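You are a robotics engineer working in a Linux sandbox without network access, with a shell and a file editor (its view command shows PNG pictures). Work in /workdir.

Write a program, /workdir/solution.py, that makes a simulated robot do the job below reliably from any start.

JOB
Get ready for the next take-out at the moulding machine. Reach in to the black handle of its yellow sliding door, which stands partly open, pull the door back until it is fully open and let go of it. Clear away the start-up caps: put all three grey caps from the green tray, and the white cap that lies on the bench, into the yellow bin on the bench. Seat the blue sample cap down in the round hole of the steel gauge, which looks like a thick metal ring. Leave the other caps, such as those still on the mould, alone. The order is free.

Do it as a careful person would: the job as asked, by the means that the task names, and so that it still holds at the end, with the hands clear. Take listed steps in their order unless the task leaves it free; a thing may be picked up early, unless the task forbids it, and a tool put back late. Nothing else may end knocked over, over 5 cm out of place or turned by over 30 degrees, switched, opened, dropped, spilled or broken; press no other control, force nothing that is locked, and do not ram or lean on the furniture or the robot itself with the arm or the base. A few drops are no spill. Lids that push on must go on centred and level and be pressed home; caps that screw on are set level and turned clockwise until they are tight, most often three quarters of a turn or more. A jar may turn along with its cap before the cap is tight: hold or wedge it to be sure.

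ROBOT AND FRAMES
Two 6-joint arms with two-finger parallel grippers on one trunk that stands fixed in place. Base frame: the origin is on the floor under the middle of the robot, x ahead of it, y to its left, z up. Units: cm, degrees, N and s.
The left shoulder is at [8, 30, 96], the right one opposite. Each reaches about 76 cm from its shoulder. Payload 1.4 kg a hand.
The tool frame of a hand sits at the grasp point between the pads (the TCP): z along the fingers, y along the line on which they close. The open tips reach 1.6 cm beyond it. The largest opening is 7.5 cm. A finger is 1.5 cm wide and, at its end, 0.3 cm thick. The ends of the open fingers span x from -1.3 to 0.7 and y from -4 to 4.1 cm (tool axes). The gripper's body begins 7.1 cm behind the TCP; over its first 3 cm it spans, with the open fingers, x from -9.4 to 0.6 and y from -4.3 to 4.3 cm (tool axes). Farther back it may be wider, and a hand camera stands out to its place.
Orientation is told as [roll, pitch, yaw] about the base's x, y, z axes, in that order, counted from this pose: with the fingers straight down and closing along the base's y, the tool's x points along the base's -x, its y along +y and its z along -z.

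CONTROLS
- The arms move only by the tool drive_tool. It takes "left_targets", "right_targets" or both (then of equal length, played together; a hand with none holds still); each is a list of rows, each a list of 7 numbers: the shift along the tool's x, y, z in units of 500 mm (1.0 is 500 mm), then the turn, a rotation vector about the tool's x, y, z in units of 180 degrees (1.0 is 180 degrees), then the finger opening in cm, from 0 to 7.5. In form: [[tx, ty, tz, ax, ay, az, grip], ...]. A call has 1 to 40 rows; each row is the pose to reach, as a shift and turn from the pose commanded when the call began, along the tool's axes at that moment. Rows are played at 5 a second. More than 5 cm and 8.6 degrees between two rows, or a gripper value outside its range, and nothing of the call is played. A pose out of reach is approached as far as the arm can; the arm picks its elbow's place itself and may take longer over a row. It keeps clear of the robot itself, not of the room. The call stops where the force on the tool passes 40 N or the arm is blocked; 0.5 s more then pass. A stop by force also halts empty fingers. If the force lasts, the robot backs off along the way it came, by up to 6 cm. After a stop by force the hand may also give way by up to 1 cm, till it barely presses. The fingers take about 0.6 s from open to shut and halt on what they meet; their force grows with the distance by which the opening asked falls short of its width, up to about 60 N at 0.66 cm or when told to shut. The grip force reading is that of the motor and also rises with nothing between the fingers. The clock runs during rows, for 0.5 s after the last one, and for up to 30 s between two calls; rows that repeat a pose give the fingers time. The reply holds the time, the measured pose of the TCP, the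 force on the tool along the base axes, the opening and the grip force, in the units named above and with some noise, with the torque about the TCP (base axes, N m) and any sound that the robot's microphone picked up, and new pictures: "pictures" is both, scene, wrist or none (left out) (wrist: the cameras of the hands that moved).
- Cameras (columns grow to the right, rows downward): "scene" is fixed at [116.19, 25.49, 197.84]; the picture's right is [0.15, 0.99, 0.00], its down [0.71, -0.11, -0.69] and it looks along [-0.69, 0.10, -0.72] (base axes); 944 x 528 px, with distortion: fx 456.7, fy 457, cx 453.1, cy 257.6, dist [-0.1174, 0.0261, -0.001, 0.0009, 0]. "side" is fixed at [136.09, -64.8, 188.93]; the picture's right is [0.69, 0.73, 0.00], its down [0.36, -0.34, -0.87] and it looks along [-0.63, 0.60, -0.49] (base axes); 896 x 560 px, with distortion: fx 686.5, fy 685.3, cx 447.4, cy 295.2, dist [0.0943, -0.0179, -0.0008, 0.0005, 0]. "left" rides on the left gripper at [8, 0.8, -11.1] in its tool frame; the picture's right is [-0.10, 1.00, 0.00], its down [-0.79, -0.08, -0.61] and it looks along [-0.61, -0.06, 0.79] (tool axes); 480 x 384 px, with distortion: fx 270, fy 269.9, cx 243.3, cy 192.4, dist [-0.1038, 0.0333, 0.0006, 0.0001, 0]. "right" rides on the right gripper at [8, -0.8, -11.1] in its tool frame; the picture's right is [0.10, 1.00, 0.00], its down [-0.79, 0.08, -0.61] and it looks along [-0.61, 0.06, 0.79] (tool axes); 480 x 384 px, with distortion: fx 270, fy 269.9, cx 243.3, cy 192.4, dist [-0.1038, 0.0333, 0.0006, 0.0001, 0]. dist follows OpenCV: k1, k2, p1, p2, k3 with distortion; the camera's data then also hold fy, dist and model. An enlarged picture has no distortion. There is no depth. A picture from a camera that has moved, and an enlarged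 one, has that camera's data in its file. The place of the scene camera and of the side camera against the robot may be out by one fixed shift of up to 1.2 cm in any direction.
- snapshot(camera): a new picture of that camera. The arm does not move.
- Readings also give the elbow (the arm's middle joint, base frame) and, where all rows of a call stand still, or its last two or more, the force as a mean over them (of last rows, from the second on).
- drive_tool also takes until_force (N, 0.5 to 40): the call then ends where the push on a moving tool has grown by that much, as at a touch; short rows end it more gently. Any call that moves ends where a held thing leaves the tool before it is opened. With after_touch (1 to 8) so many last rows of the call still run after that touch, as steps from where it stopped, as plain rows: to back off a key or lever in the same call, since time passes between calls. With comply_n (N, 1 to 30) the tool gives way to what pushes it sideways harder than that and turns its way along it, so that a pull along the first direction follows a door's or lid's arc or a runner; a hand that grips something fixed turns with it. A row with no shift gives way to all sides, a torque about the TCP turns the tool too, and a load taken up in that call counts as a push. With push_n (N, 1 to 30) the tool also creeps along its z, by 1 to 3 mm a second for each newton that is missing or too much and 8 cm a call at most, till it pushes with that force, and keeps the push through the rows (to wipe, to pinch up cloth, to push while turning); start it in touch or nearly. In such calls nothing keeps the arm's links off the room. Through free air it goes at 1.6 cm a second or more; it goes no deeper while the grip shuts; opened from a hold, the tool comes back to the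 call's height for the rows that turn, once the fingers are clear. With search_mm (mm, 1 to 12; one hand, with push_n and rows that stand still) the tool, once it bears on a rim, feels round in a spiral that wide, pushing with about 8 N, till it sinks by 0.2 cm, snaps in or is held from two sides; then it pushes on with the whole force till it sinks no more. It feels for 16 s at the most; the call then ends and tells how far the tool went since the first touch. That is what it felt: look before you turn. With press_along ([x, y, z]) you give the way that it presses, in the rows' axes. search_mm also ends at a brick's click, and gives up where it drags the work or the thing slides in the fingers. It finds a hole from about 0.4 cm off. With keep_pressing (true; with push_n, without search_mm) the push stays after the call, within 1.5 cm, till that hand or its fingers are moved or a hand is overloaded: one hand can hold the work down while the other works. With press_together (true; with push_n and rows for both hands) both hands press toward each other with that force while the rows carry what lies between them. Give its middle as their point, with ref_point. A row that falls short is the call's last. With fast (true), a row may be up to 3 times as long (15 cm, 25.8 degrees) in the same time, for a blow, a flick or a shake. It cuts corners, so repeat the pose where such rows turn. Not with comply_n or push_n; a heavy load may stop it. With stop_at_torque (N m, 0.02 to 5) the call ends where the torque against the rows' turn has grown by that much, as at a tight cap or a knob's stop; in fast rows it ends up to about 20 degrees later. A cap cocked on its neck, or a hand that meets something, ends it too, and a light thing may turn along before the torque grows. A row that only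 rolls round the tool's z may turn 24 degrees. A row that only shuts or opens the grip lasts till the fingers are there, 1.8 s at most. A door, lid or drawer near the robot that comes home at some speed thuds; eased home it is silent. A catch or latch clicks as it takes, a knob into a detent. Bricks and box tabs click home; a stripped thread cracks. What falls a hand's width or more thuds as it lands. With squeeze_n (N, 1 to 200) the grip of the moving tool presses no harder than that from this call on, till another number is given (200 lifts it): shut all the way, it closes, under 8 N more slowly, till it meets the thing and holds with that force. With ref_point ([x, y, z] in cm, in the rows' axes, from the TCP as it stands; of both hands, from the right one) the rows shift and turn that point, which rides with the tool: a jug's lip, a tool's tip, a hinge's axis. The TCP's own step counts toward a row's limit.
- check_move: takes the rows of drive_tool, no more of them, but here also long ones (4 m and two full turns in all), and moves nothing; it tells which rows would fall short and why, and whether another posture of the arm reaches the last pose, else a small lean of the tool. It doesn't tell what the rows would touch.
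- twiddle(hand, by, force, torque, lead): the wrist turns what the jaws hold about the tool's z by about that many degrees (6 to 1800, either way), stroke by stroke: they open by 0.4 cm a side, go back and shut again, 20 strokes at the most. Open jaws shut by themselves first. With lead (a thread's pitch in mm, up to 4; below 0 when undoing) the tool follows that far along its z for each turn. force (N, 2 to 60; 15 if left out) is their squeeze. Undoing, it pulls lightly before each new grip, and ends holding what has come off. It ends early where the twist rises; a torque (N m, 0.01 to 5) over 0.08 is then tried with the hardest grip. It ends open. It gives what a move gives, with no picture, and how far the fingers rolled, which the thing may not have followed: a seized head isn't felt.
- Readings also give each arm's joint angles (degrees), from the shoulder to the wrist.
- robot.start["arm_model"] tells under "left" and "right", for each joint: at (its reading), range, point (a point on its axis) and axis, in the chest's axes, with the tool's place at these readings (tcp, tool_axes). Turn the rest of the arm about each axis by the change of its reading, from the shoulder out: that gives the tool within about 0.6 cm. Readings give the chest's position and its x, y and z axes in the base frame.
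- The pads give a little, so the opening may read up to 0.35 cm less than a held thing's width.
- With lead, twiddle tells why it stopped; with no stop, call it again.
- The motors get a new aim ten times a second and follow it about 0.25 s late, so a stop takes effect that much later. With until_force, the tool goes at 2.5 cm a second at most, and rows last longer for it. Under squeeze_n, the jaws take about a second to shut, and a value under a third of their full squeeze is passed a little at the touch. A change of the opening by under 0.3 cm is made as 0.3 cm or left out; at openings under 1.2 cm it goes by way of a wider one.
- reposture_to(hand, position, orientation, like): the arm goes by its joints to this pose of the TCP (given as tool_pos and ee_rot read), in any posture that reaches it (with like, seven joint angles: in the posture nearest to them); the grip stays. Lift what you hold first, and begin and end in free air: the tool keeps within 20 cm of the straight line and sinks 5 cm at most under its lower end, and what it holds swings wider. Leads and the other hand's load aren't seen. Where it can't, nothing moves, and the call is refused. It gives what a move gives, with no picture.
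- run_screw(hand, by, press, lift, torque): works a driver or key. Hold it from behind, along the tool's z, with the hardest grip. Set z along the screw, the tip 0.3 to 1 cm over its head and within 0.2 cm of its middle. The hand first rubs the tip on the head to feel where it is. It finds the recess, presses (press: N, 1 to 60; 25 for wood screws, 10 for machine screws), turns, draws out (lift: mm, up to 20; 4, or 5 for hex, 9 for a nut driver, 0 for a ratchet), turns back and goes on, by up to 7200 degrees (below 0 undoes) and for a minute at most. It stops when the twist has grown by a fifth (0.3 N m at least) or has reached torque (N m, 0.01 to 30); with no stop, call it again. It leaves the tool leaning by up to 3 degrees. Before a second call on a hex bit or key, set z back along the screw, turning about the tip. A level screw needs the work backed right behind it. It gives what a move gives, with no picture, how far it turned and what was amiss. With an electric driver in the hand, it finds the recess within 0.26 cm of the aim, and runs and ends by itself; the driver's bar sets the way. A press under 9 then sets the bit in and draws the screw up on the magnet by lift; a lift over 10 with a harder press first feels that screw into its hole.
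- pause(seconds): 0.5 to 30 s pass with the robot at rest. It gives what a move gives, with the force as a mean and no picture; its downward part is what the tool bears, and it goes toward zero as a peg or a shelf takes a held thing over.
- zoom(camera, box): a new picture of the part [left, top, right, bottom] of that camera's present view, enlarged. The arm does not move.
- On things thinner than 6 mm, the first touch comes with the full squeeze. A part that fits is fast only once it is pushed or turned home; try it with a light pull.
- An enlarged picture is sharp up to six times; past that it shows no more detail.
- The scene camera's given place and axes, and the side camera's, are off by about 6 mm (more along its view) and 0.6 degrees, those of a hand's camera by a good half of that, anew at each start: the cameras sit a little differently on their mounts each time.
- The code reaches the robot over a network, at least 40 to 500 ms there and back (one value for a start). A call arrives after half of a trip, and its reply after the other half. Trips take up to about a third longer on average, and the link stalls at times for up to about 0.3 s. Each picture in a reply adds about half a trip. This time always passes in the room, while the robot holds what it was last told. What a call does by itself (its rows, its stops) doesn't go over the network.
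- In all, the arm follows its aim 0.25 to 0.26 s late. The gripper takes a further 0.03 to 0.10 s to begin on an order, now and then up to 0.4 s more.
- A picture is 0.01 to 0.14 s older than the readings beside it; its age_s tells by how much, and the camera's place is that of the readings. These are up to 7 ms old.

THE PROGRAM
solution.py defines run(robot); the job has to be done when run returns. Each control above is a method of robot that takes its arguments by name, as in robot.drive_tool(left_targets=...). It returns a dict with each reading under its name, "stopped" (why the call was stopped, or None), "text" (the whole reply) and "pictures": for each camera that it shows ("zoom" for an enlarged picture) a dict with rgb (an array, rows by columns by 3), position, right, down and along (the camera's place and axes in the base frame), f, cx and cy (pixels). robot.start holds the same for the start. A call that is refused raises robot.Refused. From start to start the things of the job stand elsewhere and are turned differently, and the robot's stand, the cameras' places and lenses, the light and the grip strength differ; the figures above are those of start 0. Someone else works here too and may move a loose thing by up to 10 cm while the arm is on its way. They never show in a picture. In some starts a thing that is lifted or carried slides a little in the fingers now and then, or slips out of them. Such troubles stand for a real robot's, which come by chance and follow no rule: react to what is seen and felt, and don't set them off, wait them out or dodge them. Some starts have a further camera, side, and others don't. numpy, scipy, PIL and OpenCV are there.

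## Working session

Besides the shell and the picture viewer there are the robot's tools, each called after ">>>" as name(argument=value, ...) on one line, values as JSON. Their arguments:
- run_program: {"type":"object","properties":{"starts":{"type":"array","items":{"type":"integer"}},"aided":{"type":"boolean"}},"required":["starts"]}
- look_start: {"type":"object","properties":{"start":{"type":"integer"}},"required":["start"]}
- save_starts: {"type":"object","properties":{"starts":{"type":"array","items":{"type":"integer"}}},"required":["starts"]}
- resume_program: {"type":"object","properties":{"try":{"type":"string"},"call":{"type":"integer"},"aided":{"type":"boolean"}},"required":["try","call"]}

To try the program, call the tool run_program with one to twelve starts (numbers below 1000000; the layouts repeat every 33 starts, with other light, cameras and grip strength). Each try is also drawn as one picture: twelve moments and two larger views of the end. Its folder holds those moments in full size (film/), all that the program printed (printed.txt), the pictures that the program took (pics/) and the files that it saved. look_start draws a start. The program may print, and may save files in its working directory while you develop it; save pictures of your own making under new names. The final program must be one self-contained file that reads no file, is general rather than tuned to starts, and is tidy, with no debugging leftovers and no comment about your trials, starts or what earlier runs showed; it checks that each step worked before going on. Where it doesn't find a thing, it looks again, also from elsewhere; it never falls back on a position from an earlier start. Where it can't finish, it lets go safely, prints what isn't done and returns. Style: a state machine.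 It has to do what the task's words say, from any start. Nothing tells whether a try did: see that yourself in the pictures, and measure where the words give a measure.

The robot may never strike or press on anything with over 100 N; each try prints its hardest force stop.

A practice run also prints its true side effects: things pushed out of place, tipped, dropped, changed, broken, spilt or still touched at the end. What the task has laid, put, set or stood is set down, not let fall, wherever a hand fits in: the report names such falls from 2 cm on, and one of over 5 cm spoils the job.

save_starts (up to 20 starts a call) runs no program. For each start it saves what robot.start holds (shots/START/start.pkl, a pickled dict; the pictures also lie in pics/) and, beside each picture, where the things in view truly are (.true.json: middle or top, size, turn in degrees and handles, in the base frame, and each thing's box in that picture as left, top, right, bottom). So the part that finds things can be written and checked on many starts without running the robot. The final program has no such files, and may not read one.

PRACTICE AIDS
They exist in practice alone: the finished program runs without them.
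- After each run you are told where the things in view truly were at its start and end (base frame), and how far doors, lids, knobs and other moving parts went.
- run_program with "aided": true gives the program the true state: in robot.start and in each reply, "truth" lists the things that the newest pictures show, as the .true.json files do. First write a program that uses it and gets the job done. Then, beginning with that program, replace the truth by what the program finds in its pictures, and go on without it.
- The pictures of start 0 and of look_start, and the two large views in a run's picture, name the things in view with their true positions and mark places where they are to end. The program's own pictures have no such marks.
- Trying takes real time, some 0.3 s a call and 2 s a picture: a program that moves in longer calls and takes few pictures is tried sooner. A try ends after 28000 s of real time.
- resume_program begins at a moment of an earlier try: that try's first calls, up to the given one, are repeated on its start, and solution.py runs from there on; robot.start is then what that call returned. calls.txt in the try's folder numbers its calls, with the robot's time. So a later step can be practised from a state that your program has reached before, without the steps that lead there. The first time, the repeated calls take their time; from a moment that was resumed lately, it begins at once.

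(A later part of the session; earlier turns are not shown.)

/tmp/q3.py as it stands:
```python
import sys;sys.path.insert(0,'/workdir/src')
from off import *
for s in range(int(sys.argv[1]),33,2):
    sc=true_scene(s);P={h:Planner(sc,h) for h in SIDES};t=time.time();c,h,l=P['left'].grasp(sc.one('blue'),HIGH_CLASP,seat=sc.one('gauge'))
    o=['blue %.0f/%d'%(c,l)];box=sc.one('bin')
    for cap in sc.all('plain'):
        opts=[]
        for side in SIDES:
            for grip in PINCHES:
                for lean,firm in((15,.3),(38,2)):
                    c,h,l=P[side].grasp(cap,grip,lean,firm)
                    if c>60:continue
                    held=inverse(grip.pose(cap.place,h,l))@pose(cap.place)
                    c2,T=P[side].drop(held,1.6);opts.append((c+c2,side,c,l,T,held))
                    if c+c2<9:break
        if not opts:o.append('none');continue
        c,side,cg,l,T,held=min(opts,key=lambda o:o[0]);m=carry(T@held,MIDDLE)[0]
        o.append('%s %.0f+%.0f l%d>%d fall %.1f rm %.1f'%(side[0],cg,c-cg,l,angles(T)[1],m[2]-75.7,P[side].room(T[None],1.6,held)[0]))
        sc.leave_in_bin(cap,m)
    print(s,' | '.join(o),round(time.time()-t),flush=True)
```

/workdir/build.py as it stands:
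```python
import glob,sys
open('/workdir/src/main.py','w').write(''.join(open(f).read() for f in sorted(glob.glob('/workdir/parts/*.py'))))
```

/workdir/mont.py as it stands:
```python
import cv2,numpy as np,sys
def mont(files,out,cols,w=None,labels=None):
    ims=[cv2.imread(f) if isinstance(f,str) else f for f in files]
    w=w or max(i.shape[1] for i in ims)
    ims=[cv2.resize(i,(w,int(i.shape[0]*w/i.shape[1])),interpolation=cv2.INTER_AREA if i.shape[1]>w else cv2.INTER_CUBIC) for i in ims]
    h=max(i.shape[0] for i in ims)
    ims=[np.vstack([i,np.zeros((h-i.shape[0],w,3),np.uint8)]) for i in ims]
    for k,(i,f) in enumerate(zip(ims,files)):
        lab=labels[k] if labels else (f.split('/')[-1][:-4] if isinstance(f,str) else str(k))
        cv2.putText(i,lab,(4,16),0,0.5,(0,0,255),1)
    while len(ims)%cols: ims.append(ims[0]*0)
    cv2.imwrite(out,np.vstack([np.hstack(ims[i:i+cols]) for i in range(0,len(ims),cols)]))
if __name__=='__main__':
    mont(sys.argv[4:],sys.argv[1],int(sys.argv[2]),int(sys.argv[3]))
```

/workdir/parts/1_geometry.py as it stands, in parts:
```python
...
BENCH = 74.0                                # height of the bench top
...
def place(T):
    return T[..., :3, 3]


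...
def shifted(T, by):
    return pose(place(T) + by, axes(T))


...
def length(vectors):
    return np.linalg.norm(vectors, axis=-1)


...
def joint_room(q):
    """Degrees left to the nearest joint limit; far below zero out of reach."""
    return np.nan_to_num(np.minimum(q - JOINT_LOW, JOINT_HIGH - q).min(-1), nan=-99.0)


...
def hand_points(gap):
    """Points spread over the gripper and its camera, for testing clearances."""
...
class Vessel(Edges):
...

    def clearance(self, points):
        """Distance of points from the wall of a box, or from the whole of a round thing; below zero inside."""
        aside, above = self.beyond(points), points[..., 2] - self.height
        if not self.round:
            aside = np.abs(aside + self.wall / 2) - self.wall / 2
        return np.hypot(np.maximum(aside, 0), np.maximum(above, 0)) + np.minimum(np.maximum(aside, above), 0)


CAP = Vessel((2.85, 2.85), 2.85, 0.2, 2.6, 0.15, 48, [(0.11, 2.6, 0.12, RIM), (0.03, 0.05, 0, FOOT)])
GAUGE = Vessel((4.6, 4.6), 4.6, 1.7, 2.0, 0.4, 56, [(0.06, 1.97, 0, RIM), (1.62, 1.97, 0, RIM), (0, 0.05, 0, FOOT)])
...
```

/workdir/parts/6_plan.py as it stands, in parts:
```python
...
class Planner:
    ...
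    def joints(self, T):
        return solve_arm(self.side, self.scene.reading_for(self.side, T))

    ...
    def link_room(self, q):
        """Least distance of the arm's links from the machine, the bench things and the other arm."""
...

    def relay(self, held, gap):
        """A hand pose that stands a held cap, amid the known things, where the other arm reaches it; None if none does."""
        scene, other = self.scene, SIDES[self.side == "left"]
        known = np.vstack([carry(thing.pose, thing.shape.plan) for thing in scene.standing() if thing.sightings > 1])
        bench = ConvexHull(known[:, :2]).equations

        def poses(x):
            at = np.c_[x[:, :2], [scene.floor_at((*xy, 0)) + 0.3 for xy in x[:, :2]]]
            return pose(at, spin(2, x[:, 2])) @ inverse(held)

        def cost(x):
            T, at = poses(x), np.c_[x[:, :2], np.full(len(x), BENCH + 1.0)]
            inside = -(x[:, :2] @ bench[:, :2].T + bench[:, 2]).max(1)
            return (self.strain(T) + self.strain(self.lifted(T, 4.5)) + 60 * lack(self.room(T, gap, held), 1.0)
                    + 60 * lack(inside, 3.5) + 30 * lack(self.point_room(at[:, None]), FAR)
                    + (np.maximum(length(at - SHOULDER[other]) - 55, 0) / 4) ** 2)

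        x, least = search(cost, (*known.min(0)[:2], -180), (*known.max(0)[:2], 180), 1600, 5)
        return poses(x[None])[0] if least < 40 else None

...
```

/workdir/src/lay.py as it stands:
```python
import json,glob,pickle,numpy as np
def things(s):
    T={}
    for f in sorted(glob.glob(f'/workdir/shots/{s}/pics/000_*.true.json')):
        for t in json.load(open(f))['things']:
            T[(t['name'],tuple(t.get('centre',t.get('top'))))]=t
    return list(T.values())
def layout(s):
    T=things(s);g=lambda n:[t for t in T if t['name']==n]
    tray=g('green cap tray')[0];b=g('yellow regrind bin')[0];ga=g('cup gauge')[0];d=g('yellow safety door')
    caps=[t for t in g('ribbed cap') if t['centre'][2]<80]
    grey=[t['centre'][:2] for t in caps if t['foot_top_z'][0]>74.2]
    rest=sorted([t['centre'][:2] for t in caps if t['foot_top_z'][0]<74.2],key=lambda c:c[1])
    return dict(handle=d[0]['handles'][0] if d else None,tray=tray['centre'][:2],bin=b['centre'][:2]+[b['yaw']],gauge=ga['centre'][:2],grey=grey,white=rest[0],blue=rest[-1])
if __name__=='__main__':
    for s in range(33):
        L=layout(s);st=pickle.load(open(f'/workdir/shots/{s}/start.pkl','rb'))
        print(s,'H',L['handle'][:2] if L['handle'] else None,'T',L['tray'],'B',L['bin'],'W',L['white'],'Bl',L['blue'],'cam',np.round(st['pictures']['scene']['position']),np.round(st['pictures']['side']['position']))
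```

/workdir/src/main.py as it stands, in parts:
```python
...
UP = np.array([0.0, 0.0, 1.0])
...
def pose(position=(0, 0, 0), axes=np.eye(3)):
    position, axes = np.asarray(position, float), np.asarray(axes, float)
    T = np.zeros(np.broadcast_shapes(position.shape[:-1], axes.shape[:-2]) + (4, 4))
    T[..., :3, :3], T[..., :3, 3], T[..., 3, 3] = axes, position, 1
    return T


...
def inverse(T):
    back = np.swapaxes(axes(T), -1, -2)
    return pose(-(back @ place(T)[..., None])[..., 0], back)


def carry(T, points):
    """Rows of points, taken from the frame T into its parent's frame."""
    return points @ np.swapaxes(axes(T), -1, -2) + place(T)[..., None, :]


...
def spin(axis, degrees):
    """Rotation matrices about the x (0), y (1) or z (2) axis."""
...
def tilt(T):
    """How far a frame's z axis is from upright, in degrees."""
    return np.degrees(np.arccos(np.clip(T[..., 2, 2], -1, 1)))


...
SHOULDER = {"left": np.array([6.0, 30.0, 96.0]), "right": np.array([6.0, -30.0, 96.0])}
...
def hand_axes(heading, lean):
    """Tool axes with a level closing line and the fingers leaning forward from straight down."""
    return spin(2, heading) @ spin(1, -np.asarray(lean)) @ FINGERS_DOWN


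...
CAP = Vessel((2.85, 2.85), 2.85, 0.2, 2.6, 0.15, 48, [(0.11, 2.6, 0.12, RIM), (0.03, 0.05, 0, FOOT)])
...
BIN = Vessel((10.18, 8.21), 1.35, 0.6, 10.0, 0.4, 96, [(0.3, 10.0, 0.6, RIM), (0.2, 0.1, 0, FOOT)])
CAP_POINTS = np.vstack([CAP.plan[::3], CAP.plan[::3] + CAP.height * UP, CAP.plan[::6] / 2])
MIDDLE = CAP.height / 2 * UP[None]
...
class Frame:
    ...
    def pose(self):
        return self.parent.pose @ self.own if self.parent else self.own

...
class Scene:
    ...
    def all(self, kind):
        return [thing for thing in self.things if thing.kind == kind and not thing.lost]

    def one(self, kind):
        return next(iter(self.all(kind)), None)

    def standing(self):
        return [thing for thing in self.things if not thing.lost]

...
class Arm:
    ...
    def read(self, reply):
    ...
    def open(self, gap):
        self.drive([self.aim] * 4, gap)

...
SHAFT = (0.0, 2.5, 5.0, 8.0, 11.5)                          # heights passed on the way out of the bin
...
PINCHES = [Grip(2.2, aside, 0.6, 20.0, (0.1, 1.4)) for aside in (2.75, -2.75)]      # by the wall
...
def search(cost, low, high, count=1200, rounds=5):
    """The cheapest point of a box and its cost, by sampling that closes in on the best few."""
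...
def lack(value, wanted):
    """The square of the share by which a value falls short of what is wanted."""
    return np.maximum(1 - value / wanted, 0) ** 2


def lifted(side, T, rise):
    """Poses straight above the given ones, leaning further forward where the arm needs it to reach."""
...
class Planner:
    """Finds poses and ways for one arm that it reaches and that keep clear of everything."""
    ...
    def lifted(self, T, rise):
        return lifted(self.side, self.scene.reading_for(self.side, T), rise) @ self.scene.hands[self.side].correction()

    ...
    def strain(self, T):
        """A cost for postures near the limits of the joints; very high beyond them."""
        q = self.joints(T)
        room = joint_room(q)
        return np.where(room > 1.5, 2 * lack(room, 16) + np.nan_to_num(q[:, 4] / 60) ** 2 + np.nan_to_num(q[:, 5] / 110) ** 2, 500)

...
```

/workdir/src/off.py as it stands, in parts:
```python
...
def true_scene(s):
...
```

```bash
cd /workdir && cat > /tmp/q4.py <<'E'
import sys;sys.path.insert(0,'/workdir/src')
from off import *
def drop(self,held,gap,want,n):
        box, middle = self.scene.one("bin"), carry(held, MIDDLE)[0]
        bearing = np.degrees(np.arctan2(*(box.place - SHOULDER[self.side])[1::-1]))
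        def poses(x):
            R = hand_axes(bearing+x[:, 3], x[:, 4]) @ spin(2, x[:, 5])
            return pose(carry(box.pose, x[:, :3] + MIDDLE + BIN.floor * UP) - R @ middle, R)
        def cost(x):
            T, fall = poses(x), x[:, 2]
            total = (self.strain(T) + self.strain(self.lifted(T, SHAFT[-1]))) / 2 + (tilt(T @ held) / 45) ** 4
            total += 3 * fall + 8 * np.maximum(fall - 1.4, 0) + 15 * np.maximum(fall - 3.8, 0)
            ok = total < 200
            room = np.minimum(self.room(T[ok], gap, held), self.room(self.lifted(T[ok], SHAFT[2]), gap, held))
            total[ok] += 120 * lack(room, want)
            return total
        reach = BIN.half - BIN.wall - CAP.half - 0.3
        x, least = search(cost, (*-reach, 0.3, -70, 0, -125), (*reach, 8, 70, 80, 125), n, 9)
        return least, poses(x[None])[0],x
for s,side in ((22,'left'),(29,'left'),(29,'right'),(2,'right'),(28,'left'),(9,'right'),(12,'left'),(4,'left'))[int(sys.argv[1])::2]:
    sc=true_scene(s);pl=Planner(sc,side)
    for l in (15,38):
      for grip in PINCHES:
        held=inverse(grip.pose(np.zeros(3),0,l));o=[]
        for n in (1600,12000):
            c,T,x=drop(pl,held,1.6,1.1,n);o.append('%3.0f fall %.1f low %.1f tilt %2d %s'%(c,x[2],carry(T@held,CAP_POINTS)[:,2].min()-74.4,tilt(T@held),np.round(x[[0,1,3,4,5]]).astype(int)))
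        print(s,side[0],l,int(grip.aside),' | '.join(o),flush=True)
E
export OMP_NUM_THREADS=1 OPENBLAS_NUM_THREADS=1; python3 /tmp/q4.py 0 >/tmp/o0 2>&1 & python3 /tmp/q4.py 1 > /tmp/o1 2>&1; wait; cat /tmp/o0 /tmp/o1
```

```text
22 l 15 2  46 fall 4.3 low 2.5 tilt 60 [ -1   1   3  66 -66] |  23 fall 2.9 low 1.2 tilt 48 [  0  -1 -11  63  -7]
22 l 15 -2  25 fall 3.0 low 1.2 tilt 52 [ 0 -2  9 65 26] |  17 fall 2.3 low 0.7 tilt 46 [  0   3   0  61  16]
22 l 38 2  40 fall 4.1 low 2.4 tilt 49 [ -1   2  11  65 -56] |  19 fall 2.7 low 1.5 tilt 27 [  0   0 -13  64 -12]
22 l 38 -2  25 fall 3.2 low 1.8 tilt 34 [ 0 -2  8 66 27] |  14 fall 2.1 low 1.0 tilt 26 [  0   3   1  61  17]
29 r 15 2  16 fall 2.4 low 0.7 tilt 44 [  0  -2   3  53 -53] |  10 fall 1.7 low 0.0 tilt 48 [  1  -3   3  54 -63]
29 r 15 -2  23 fall 3.0 low 1.4 tilt 45 [-1  3 10 58 30] |   6 fall 1.5 low 0.0 tilt 38 [-1 -1  3 51 30]
29 r 38 2  17 fall 2.4 low 0.8 tilt 44 [  1  -1  13  56 -58] |   6 fall 1.5 low 0.1 tilt 35 [  0  -1  11  53 -46]
29 r 38 -2  18 fall 2.6 low 1.2 tilt 35 [ 0  3 -1 63 34] |   3 fall 1.0 low 0.1 tilt 20 [-1 -2 -8 52 21]
28 l 15 2   4 fall 1.4 low 0.1 tilt 31 [ -2   0   1  44 -25] |   4 fall 1.3 low 0.1 tilt 29 [ -3   0  -1  41 -34]
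28 l 15 -2   5 fall 1.4 low 0.1 tilt 32 [ -2   0 -15  45  28] |   5 fall 1.4 low 0.1 tilt 31 [ -3   1 -16  43  33]
28 l 38 2   3 fall 0.9 low 0.1 tilt 18 [ -1  -1   2  47 -25] |   3 fall 0.9 low 0.1 tilt 17 [ -1   0   7  47 -22]
28 l 38 -2   4 fall 1.2 low 0.1 tilt 25 [ -1   1 -11  46  37] |   3 fall 1.0 low 0.1 tilt 20 [ -2   0 -17  46  29]
12 l 15 2   4 fall 1.4 low 0.1 tilt 31 [  3   2 -16  43 -32] |   4 fall 1.1 low 0.1 tilt 24 [  3  -2  -2  38 -18]
12 l 15 -2   7 fall 1.6 low 0.0 tilt 40 [-1 -4  3 45 66] |   4 fall 1.2 low 0.1 tilt 25 [  2   3   8  40 -11]
12 l 38 2   3 fall 1.0 low 0.1 tilt 19 [  2   2 -16  44 -29] |   1 fall 0.3 low 0.1 tilt  4 [ 2 -2 12 42 -3]
12 l 38 -2   7 fall 1.6 low 0.0 tilt 39 [-1 -4 13 48 58] |   1 fall 0.3 low 0.1 tilt  3 [ 2  2 13 41 -3]
29 l 15 2  91 fall 6.0 low 4.3 tilt 50 [ -5   4  25  54 -69] |  78 fall 5.4 low 3.8 tilt 48 [ -5   3  11  49 -81]
29 l 15 -2  80 fall 5.5 low 3.9 tilt 47 [-6  3 -3 50 74] |  74 fall 5.3 low 3.6 tilt 47 [-5  4 -9 48 80]
29 l 38 2  89 fall 5.9 low 4.1 tilt 53 [ -5   1  13  53 -76] |  77 fall 5.4 low 3.6 tilt 52 [ -6   3  14  48 -80]
29 l 38 -2  85 fall 5.8 low 4.4 tilt 36 [-6  4 -9 52 48] |  79 fall 5.5 low 3.8 tilt 48 [ -6   3 -14  49  72]
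2 r 15 2   6 fall 1.4 low 0.0 tilt 35 [  1   2   7  45 -46] |   5 fall 1.4 low 0.0 tilt 35 [  1   1  12  46 -39]
2 r 15 -2   8 fall 1.6 low 0.0 tilt 42 [ 1 -1  1 55 35] |   4 fall 1.3 low 0.1 tilt 29 [  2   2   2  43  23]
2 r 38 2   4 fall 1.3 low 0.1 tilt 29 [  1   2   4  46 -43] |   4 fall 1.2 low 0.1 tilt 25 [  2   0  22  48 -35]
2 r 38 -2   4 fall 1.2 low 0.2 tilt 24 [ 1  0 -6 55 26] |   2 fall 0.6 low 0.1 tilt 10 [  2   2 -13  45  12]
9 r 15 2  18 fall 2.5 low 0.8 tilt 48 [ -2   2  13  62 -23] |   7 fall 1.5 low 0.0 tilt 39 [ -4   1  13  53 -23]
9 r 15 -2  49 fall 4.4 low 3.0 tilt 34 [-4 -4 -3 37 73] |   8 fall 1.6 low 0.0 tilt 44 [-4  2 -2 54 50]
9 r 38 2  16 fall 2.4 low 1.3 tilt 25 [ -3   2  22  62 -11] |   4 fall 1.2 low 0.1 tilt 25 [ -3   1   9  54 -27]
9 r 38 -2  20 fall 2.7 low 1.1 tilt 44 [-5  2  7 55 59] |   7 fall 1.5 low 0.0 tilt 39 [-4  2 -6 55 51]
4 l 15 2   3 fall 1.1 low 0.1 tilt 22 [ -1   0 -15  37  10] |   3 fall 1.0 low 0.1 tilt 19 [  0  -1 -18  35  10]
4 l 15 -2   4 fall 1.3 low 0.1 tilt 30 [-2  1 -4 45 12] |   3 fall 1.0 low 0.1 tilt 19 [ 4 -1 -3 33 20]
4 l 38 2   1 fall 0.3 low 0.2 tilt  2 [ -2   0 -20  40   3] |   1 fall 0.3 low 0.1 tilt  3 [  0  -1 -11  37   6]
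4 l 38 -2   1 fall 0.3 low 0.1 tilt  3 [  5   0 -13  38   5] |   1 fall 0.3 low 0.1 tilt  4 [  4   0 -14  38   7]
```

```bash
cd /workdir && python3 - <<'E'
p='parts/6_plan.py';s=open(p).read()
a=s.index("    def drop(self");b=s.index("    def relay")
s=s[:a]+'''    def rise_needed(self, points, margin):
        """How far each row of points has to go up to clear the bin's floor and everything else."""
        points = points.astype(np.float32)
        rise = BENCH + BIN.floor + margin / 2 - points[..., 2]
        for thing in self.scene.standing():
            keep, top = margin / 2 if thing.kind == "binned" else margin, thing.place[2] + thing.shape.height
            near = (points[..., 2] < top + keep) & (np.abs(points[..., :2] - thing.place[:2].astype(np.float32))
                                                    < length(thing.shape.half) + keep).all(-1)
            aside = np.maximum(thing.shape.aside(carry(inverse(thing.pose).astype(np.float32), points[near])), 0)
            over = top + np.sqrt(np.maximum(keep ** 2 - aside ** 2, 0)) - points[near, 2]
            rise[near] = np.maximum(rise[near], np.where(aside < keep, over, -9))
        return rise.max(-1)

    def drop(self, held, gap):
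        """The cost and hand pose of the best way to set a held cap down in the bin."""
        box, middle = self.scene.one("bin"), carry(held, MIDDLE)[0]
        bearing = np.degrees(np.arctan2(*(box.place - SHOULDER[self.side])[1::-1]))

        def poses(x):
            R = hand_axes(bearing + x[:, 2], x[:, 3]) @ spin(2, x[:, 4])
            T = pose(carry(box.pose, np.pad(x[:, :2], ((0, 0), (0, 1))) + MIDDLE + BIN.floor * UP) - R @ middle, R)
            ok, fall = joint_room(self.joints(shifted(T, 2 * UP))) > 0, np.full(len(x), 99.0)
            fall[ok] = np.maximum(self.rise_needed(carry(T[ok], hand_points(gap)), 1.0),
                                  self.rise_needed(carry(T[ok] @ held, CAP_POINTS), 0.5))
            return shifted(T, fall[:, None] * UP), fall

        def cost(x):
            T, fall = poses(x)
            total = 3 * fall + 8 * np.maximum(fall - 1.4, 0) + 15 * np.maximum(fall - 3.8, 0)
            total += (tilt(T @ held) / 40) ** 4 + 0.6 * (8 - length(x[:, :2])) + self.strain(T) / 2
            best = np.argsort(total)[:60]
            total += 200
            total[best] += (self.strain(self.lifted(T[best], SHAFT[-1])) / 2 - 200
                            + 60 * lack(self.link_room(np.nan_to_num(self.joints(T[best]))), 1.0)
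                            + sum(60 * lack(self.room(self.lifted(T[best], rise), gap, held), 0.9) for rise in SHAFT[2:4]))
            return total

        reach = BIN.half - BIN.wall - CAP.half - 0.3
        x, least = search(cost, (*-reach, -45, 0, -90), (*reach, 45, 70, 90), 4800, 7)
        return least, poses(x[None])[0][0]

'''+s[b:]
open(p,'w').write(s)
p='parts/1_geometry.py';s=open(p).read()
a=s.index("    def clearance(self, points):");b=s.index("CAP = Vessel")
s=s[:a]+'''    def aside(self, points):
        """Distance, seen from above, of points from the wall of a box or from the whole of a round thing."""
        beyond = self.beyond(points)
        return beyond if self.round else np.abs(beyond + self.wall / 2) - self.wall / 2

    def clearance(self, points):
        aside, above = self.aside(points), points[..., 2] - self.height
        return np.hypot(np.maximum(aside, 0), np.maximum(above, 0)) + np.minimum(np.maximum(aside, above), 0)


'''+s[b:]
open(p,'w').write(s)
E
python3 build.py; sed -i 's/if c+c2<9:break/if c2<9:break/; s/drop(held,1.6)/drop(held,1.5)/; s/if c>60:continue/if c>25:continue/' /tmp/q3.py
export OMP_NUM_THREADS=1 OPENBLAS_NUM_THREADS=1; python3 /tmp/q3.py 0 >/tmp/o0 2>&1 & python3 /tmp/q3.py 1 > /tmp/o1 2>&1; wait; sort -n /tmp/o0 /tmp/o1 | sed 's/fall //g; s/ rm / /g; s/blue [0-9/]* |//'
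```

```text
0  l 10+5 l9>25 1.1 1.0 | l 0+4 l14>27 0.8 1.0 | l 0+6 l14>22 1.4 1.0 | r 0+5 l14>20 1.4 1.0 21
1  l 10+8 l9>42 1.6 1.0 | l 0+6 l15>43 1.4 1.0 | r 1+3 l35>34 0.3 1.0 | r 0+4 l14>25 0.7 1.0 27
2  r 15+8 l33>52 1.2 1.0 | r 2+13 l46>42 1.8 1.0 | r 0+15 l38>41 2.2 1.0 | r 0+24 l37>42 3.0 1.0 37
3  l 10+1 l7>8 0.3 1.0 | l 0+1 l14>15 0.3 1.0 | l 0+3 l14>16 0.7 1.0 | l 0+3 l14>14 0.3 1.0 21
4  l 10+5 l7>31 1.3 1.0 | l 0+6 l14>39 1.4 1.0 | l 0+8 l15>39 1.4 1.0 | r 0+8 l22>44 1.5 1.0 21
5  l 10+2 l9>16 0.6 1.0 | l 0+1 l14>15 0.3 1.0 | l 0+5 l14>21 1.3 1.0 | r 0+3 l15>21 0.7 1.0 23
6  l 13+5 l10>36 1.3 1.0 | l 0+6 l12>40 1.4 1.0 | r 2+6 l37>35 1.1 1.0 | r 0+5 l18>32 0.9 1.0 23
7  l 10+2 l7>8 0.3 1.0 | l 0+1 l14>16 0.3 1.0 | l 0+2 l15>13 0.6 1.0 | l 0+4 l14>20 0.8 1.0 21
8  l 10+2 l7>11 0.6 1.0 | l 0+3 l15>14 0.7 1.0 | l 0+4 l15>19 1.0 1.0 | l 0+5 l15>23 1.2 1.0 19
9  l 17+2956 l23>11 99.0 -9.0 | l 0+2956 l37>50 99.0 -9.0 | r 2+5 l37>54 1.2 1.0 | r 0+10 l37>55 1.5 1.0 10
10  l 10+2 l7>11 0.5 1.0 | l 0+1 l15>15 0.3 1.0 | l 0+4 l15>20 1.0 1.0 | l 0+4 l14>20 0.5 1.0 20
11  l 10+2 l7>10 0.5 1.0 | l 0+1 l14>15 0.3 1.0 | l 0+3 l14>17 0.9 1.0 | r 0+4 l15>17 0.9 1.0 21
12  l 10+8 l7>37 1.5 1.0 | l 0+6 l15>37 1.2 1.0 | l 0+11 l38>45 1.6 1.0 | r 0+15 l14>17 2.0 1.0 24
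13  l 10+4 l9>30 1.1 1.0 | r 2+3 l37>37 0.3 1.0 | r 0+2 l16>17 0.4 1.0 | r 0+3 l15>16 0.6 1.0 30
14  l 10+5 l9>31 1.2 1.0 | l 0+5 l15>34 1.2 1.0 | r 0+3 l19>19 0.3 1.0 | r 0+3 l15>16 0.3 1.0 28
15  l 10+5 l7>31 1.3 1.0 | l 0+5 l15>35 1.3 1.0 | r 2+5 l37>36 0.6 1.0 | r 0+7 l14>15 1.3 1.0 21
16  l 10+4 l9>17 0.9 1.0 | l 0+3 l14>20 0.6 1.0 | r 1+2 l31>33 0.4 1.0 | r 0+5 l14>20 0.5 1.0 27
17  r 13+2 l29>29 0.3 1.0 | r 1+2 l33>33 0.3 1.0 | r 0+4 l15>19 1.1 1.0 | r 0+5 l14>18 1.2 1.0 32
18  l 10+7 l7>39 1.5 1.0 | l 0+5 l15>38 1.3 1.0 | r 1+3 l34>35 0.3 1.0 | r 0+5 l14>31 1.1 1.0 20
19  l 10+5 l7>31 1.3 1.0 | l 0+5 l15>35 1.2 1.0 | l 0+7 l14>40 1.3 1.0 | r 0+7 l14>40 1.4 1.0 21
20  l 10+2 l9>14 0.6 1.0 | l 0+1 l14>15 0.3 1.0 | l 0+4 l14>18 1.1 1.0 | r 0+4 l15>19 1.0 1.0 22
21  l 10+2 l9>13 0.5 1.0 | l 0+1 l14>15 0.3 1.0 | l 0+4 l14>19 1.1 1.0 | r 0+4 l15>18 1.1 1.0 22
22  l 10+20 l7>60 2.3 1.0 | l 0+24 l38>64 2.8 0.9 | l 0+34 l37>59 3.8 1.0 | l 0+34 l37>59 3.8 1.0 23
23  l 10+3 l7>12 0.6 1.0 | l 0+3 l14>17 0.7 1.0 | l 0+3 l14>20 0.8 1.0 | l 0+5 l16>21 0.5 1.0 19
24  l 10+1 l7>7 0.3 1.0 | l 0+1 l14>15 0.3 1.0 | l 0+3 l15>20 0.7 1.0 | l 0+3 l14>15 0.3 1.0 19
25  r 24+3 l46>46 0.3 1.0 | l 0+2956 l38>32 99.0 -9.0 | r 1+5 l30>44 0.9 1.0 | r 0+16 l37>33 1.9 1.0 14
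26  l 10+3 l7>9 0.6 1.0 | l 0+2 l16>18 0.4 1.0 | l 0+3 l14>16 0.8 1.0 | l 0+4 l14>30 1.0 1.0 20
27  l 10+3 l7>18 0.8 1.0 | l 0+2 l15>18 0.4 1.0 | l 0+5 l13>20 1.4 1.0 | r 0+4 l15>21 1.1 1.0 22
28  l 14+5 l33>41 0.8 1.0 | l 0+7 l37>46 1.3 1.0 | r 3+7 l46>46 1.4 1.0 | r 0+19 l14>26 2.6 1.0 32
29  l 16+75 l22>19 5.4 1.0 | l 0+79 l37>11 5.4 1.0 | r 9+11 l53>45 1.6 1.0 | r 0+21 l38>46 2.7 1.0 28
30  l 10+3 l7>14 0.9 1.0 | l 0+2 l14>18 0.5 1.0 | l 0+4 l15>24 1.1 1.0 | l 0+6 l14>27 1.0 1.0 17
31  l 10+4 l7>16 0.9 1.0 | l 0+3 l15>19 0.8 1.0 | l 0+5 l15>23 1.2 1.0 | r 0+6 l37>44 0.7 1.0 20
32  l 10+6 l9>16 1.2 1.0 | l 0+6 l15>27 1.3 1.0 | l 0+6 l15>21 1.4 1.0 | r 0+5 l15>20 1.4 1.0 22
```

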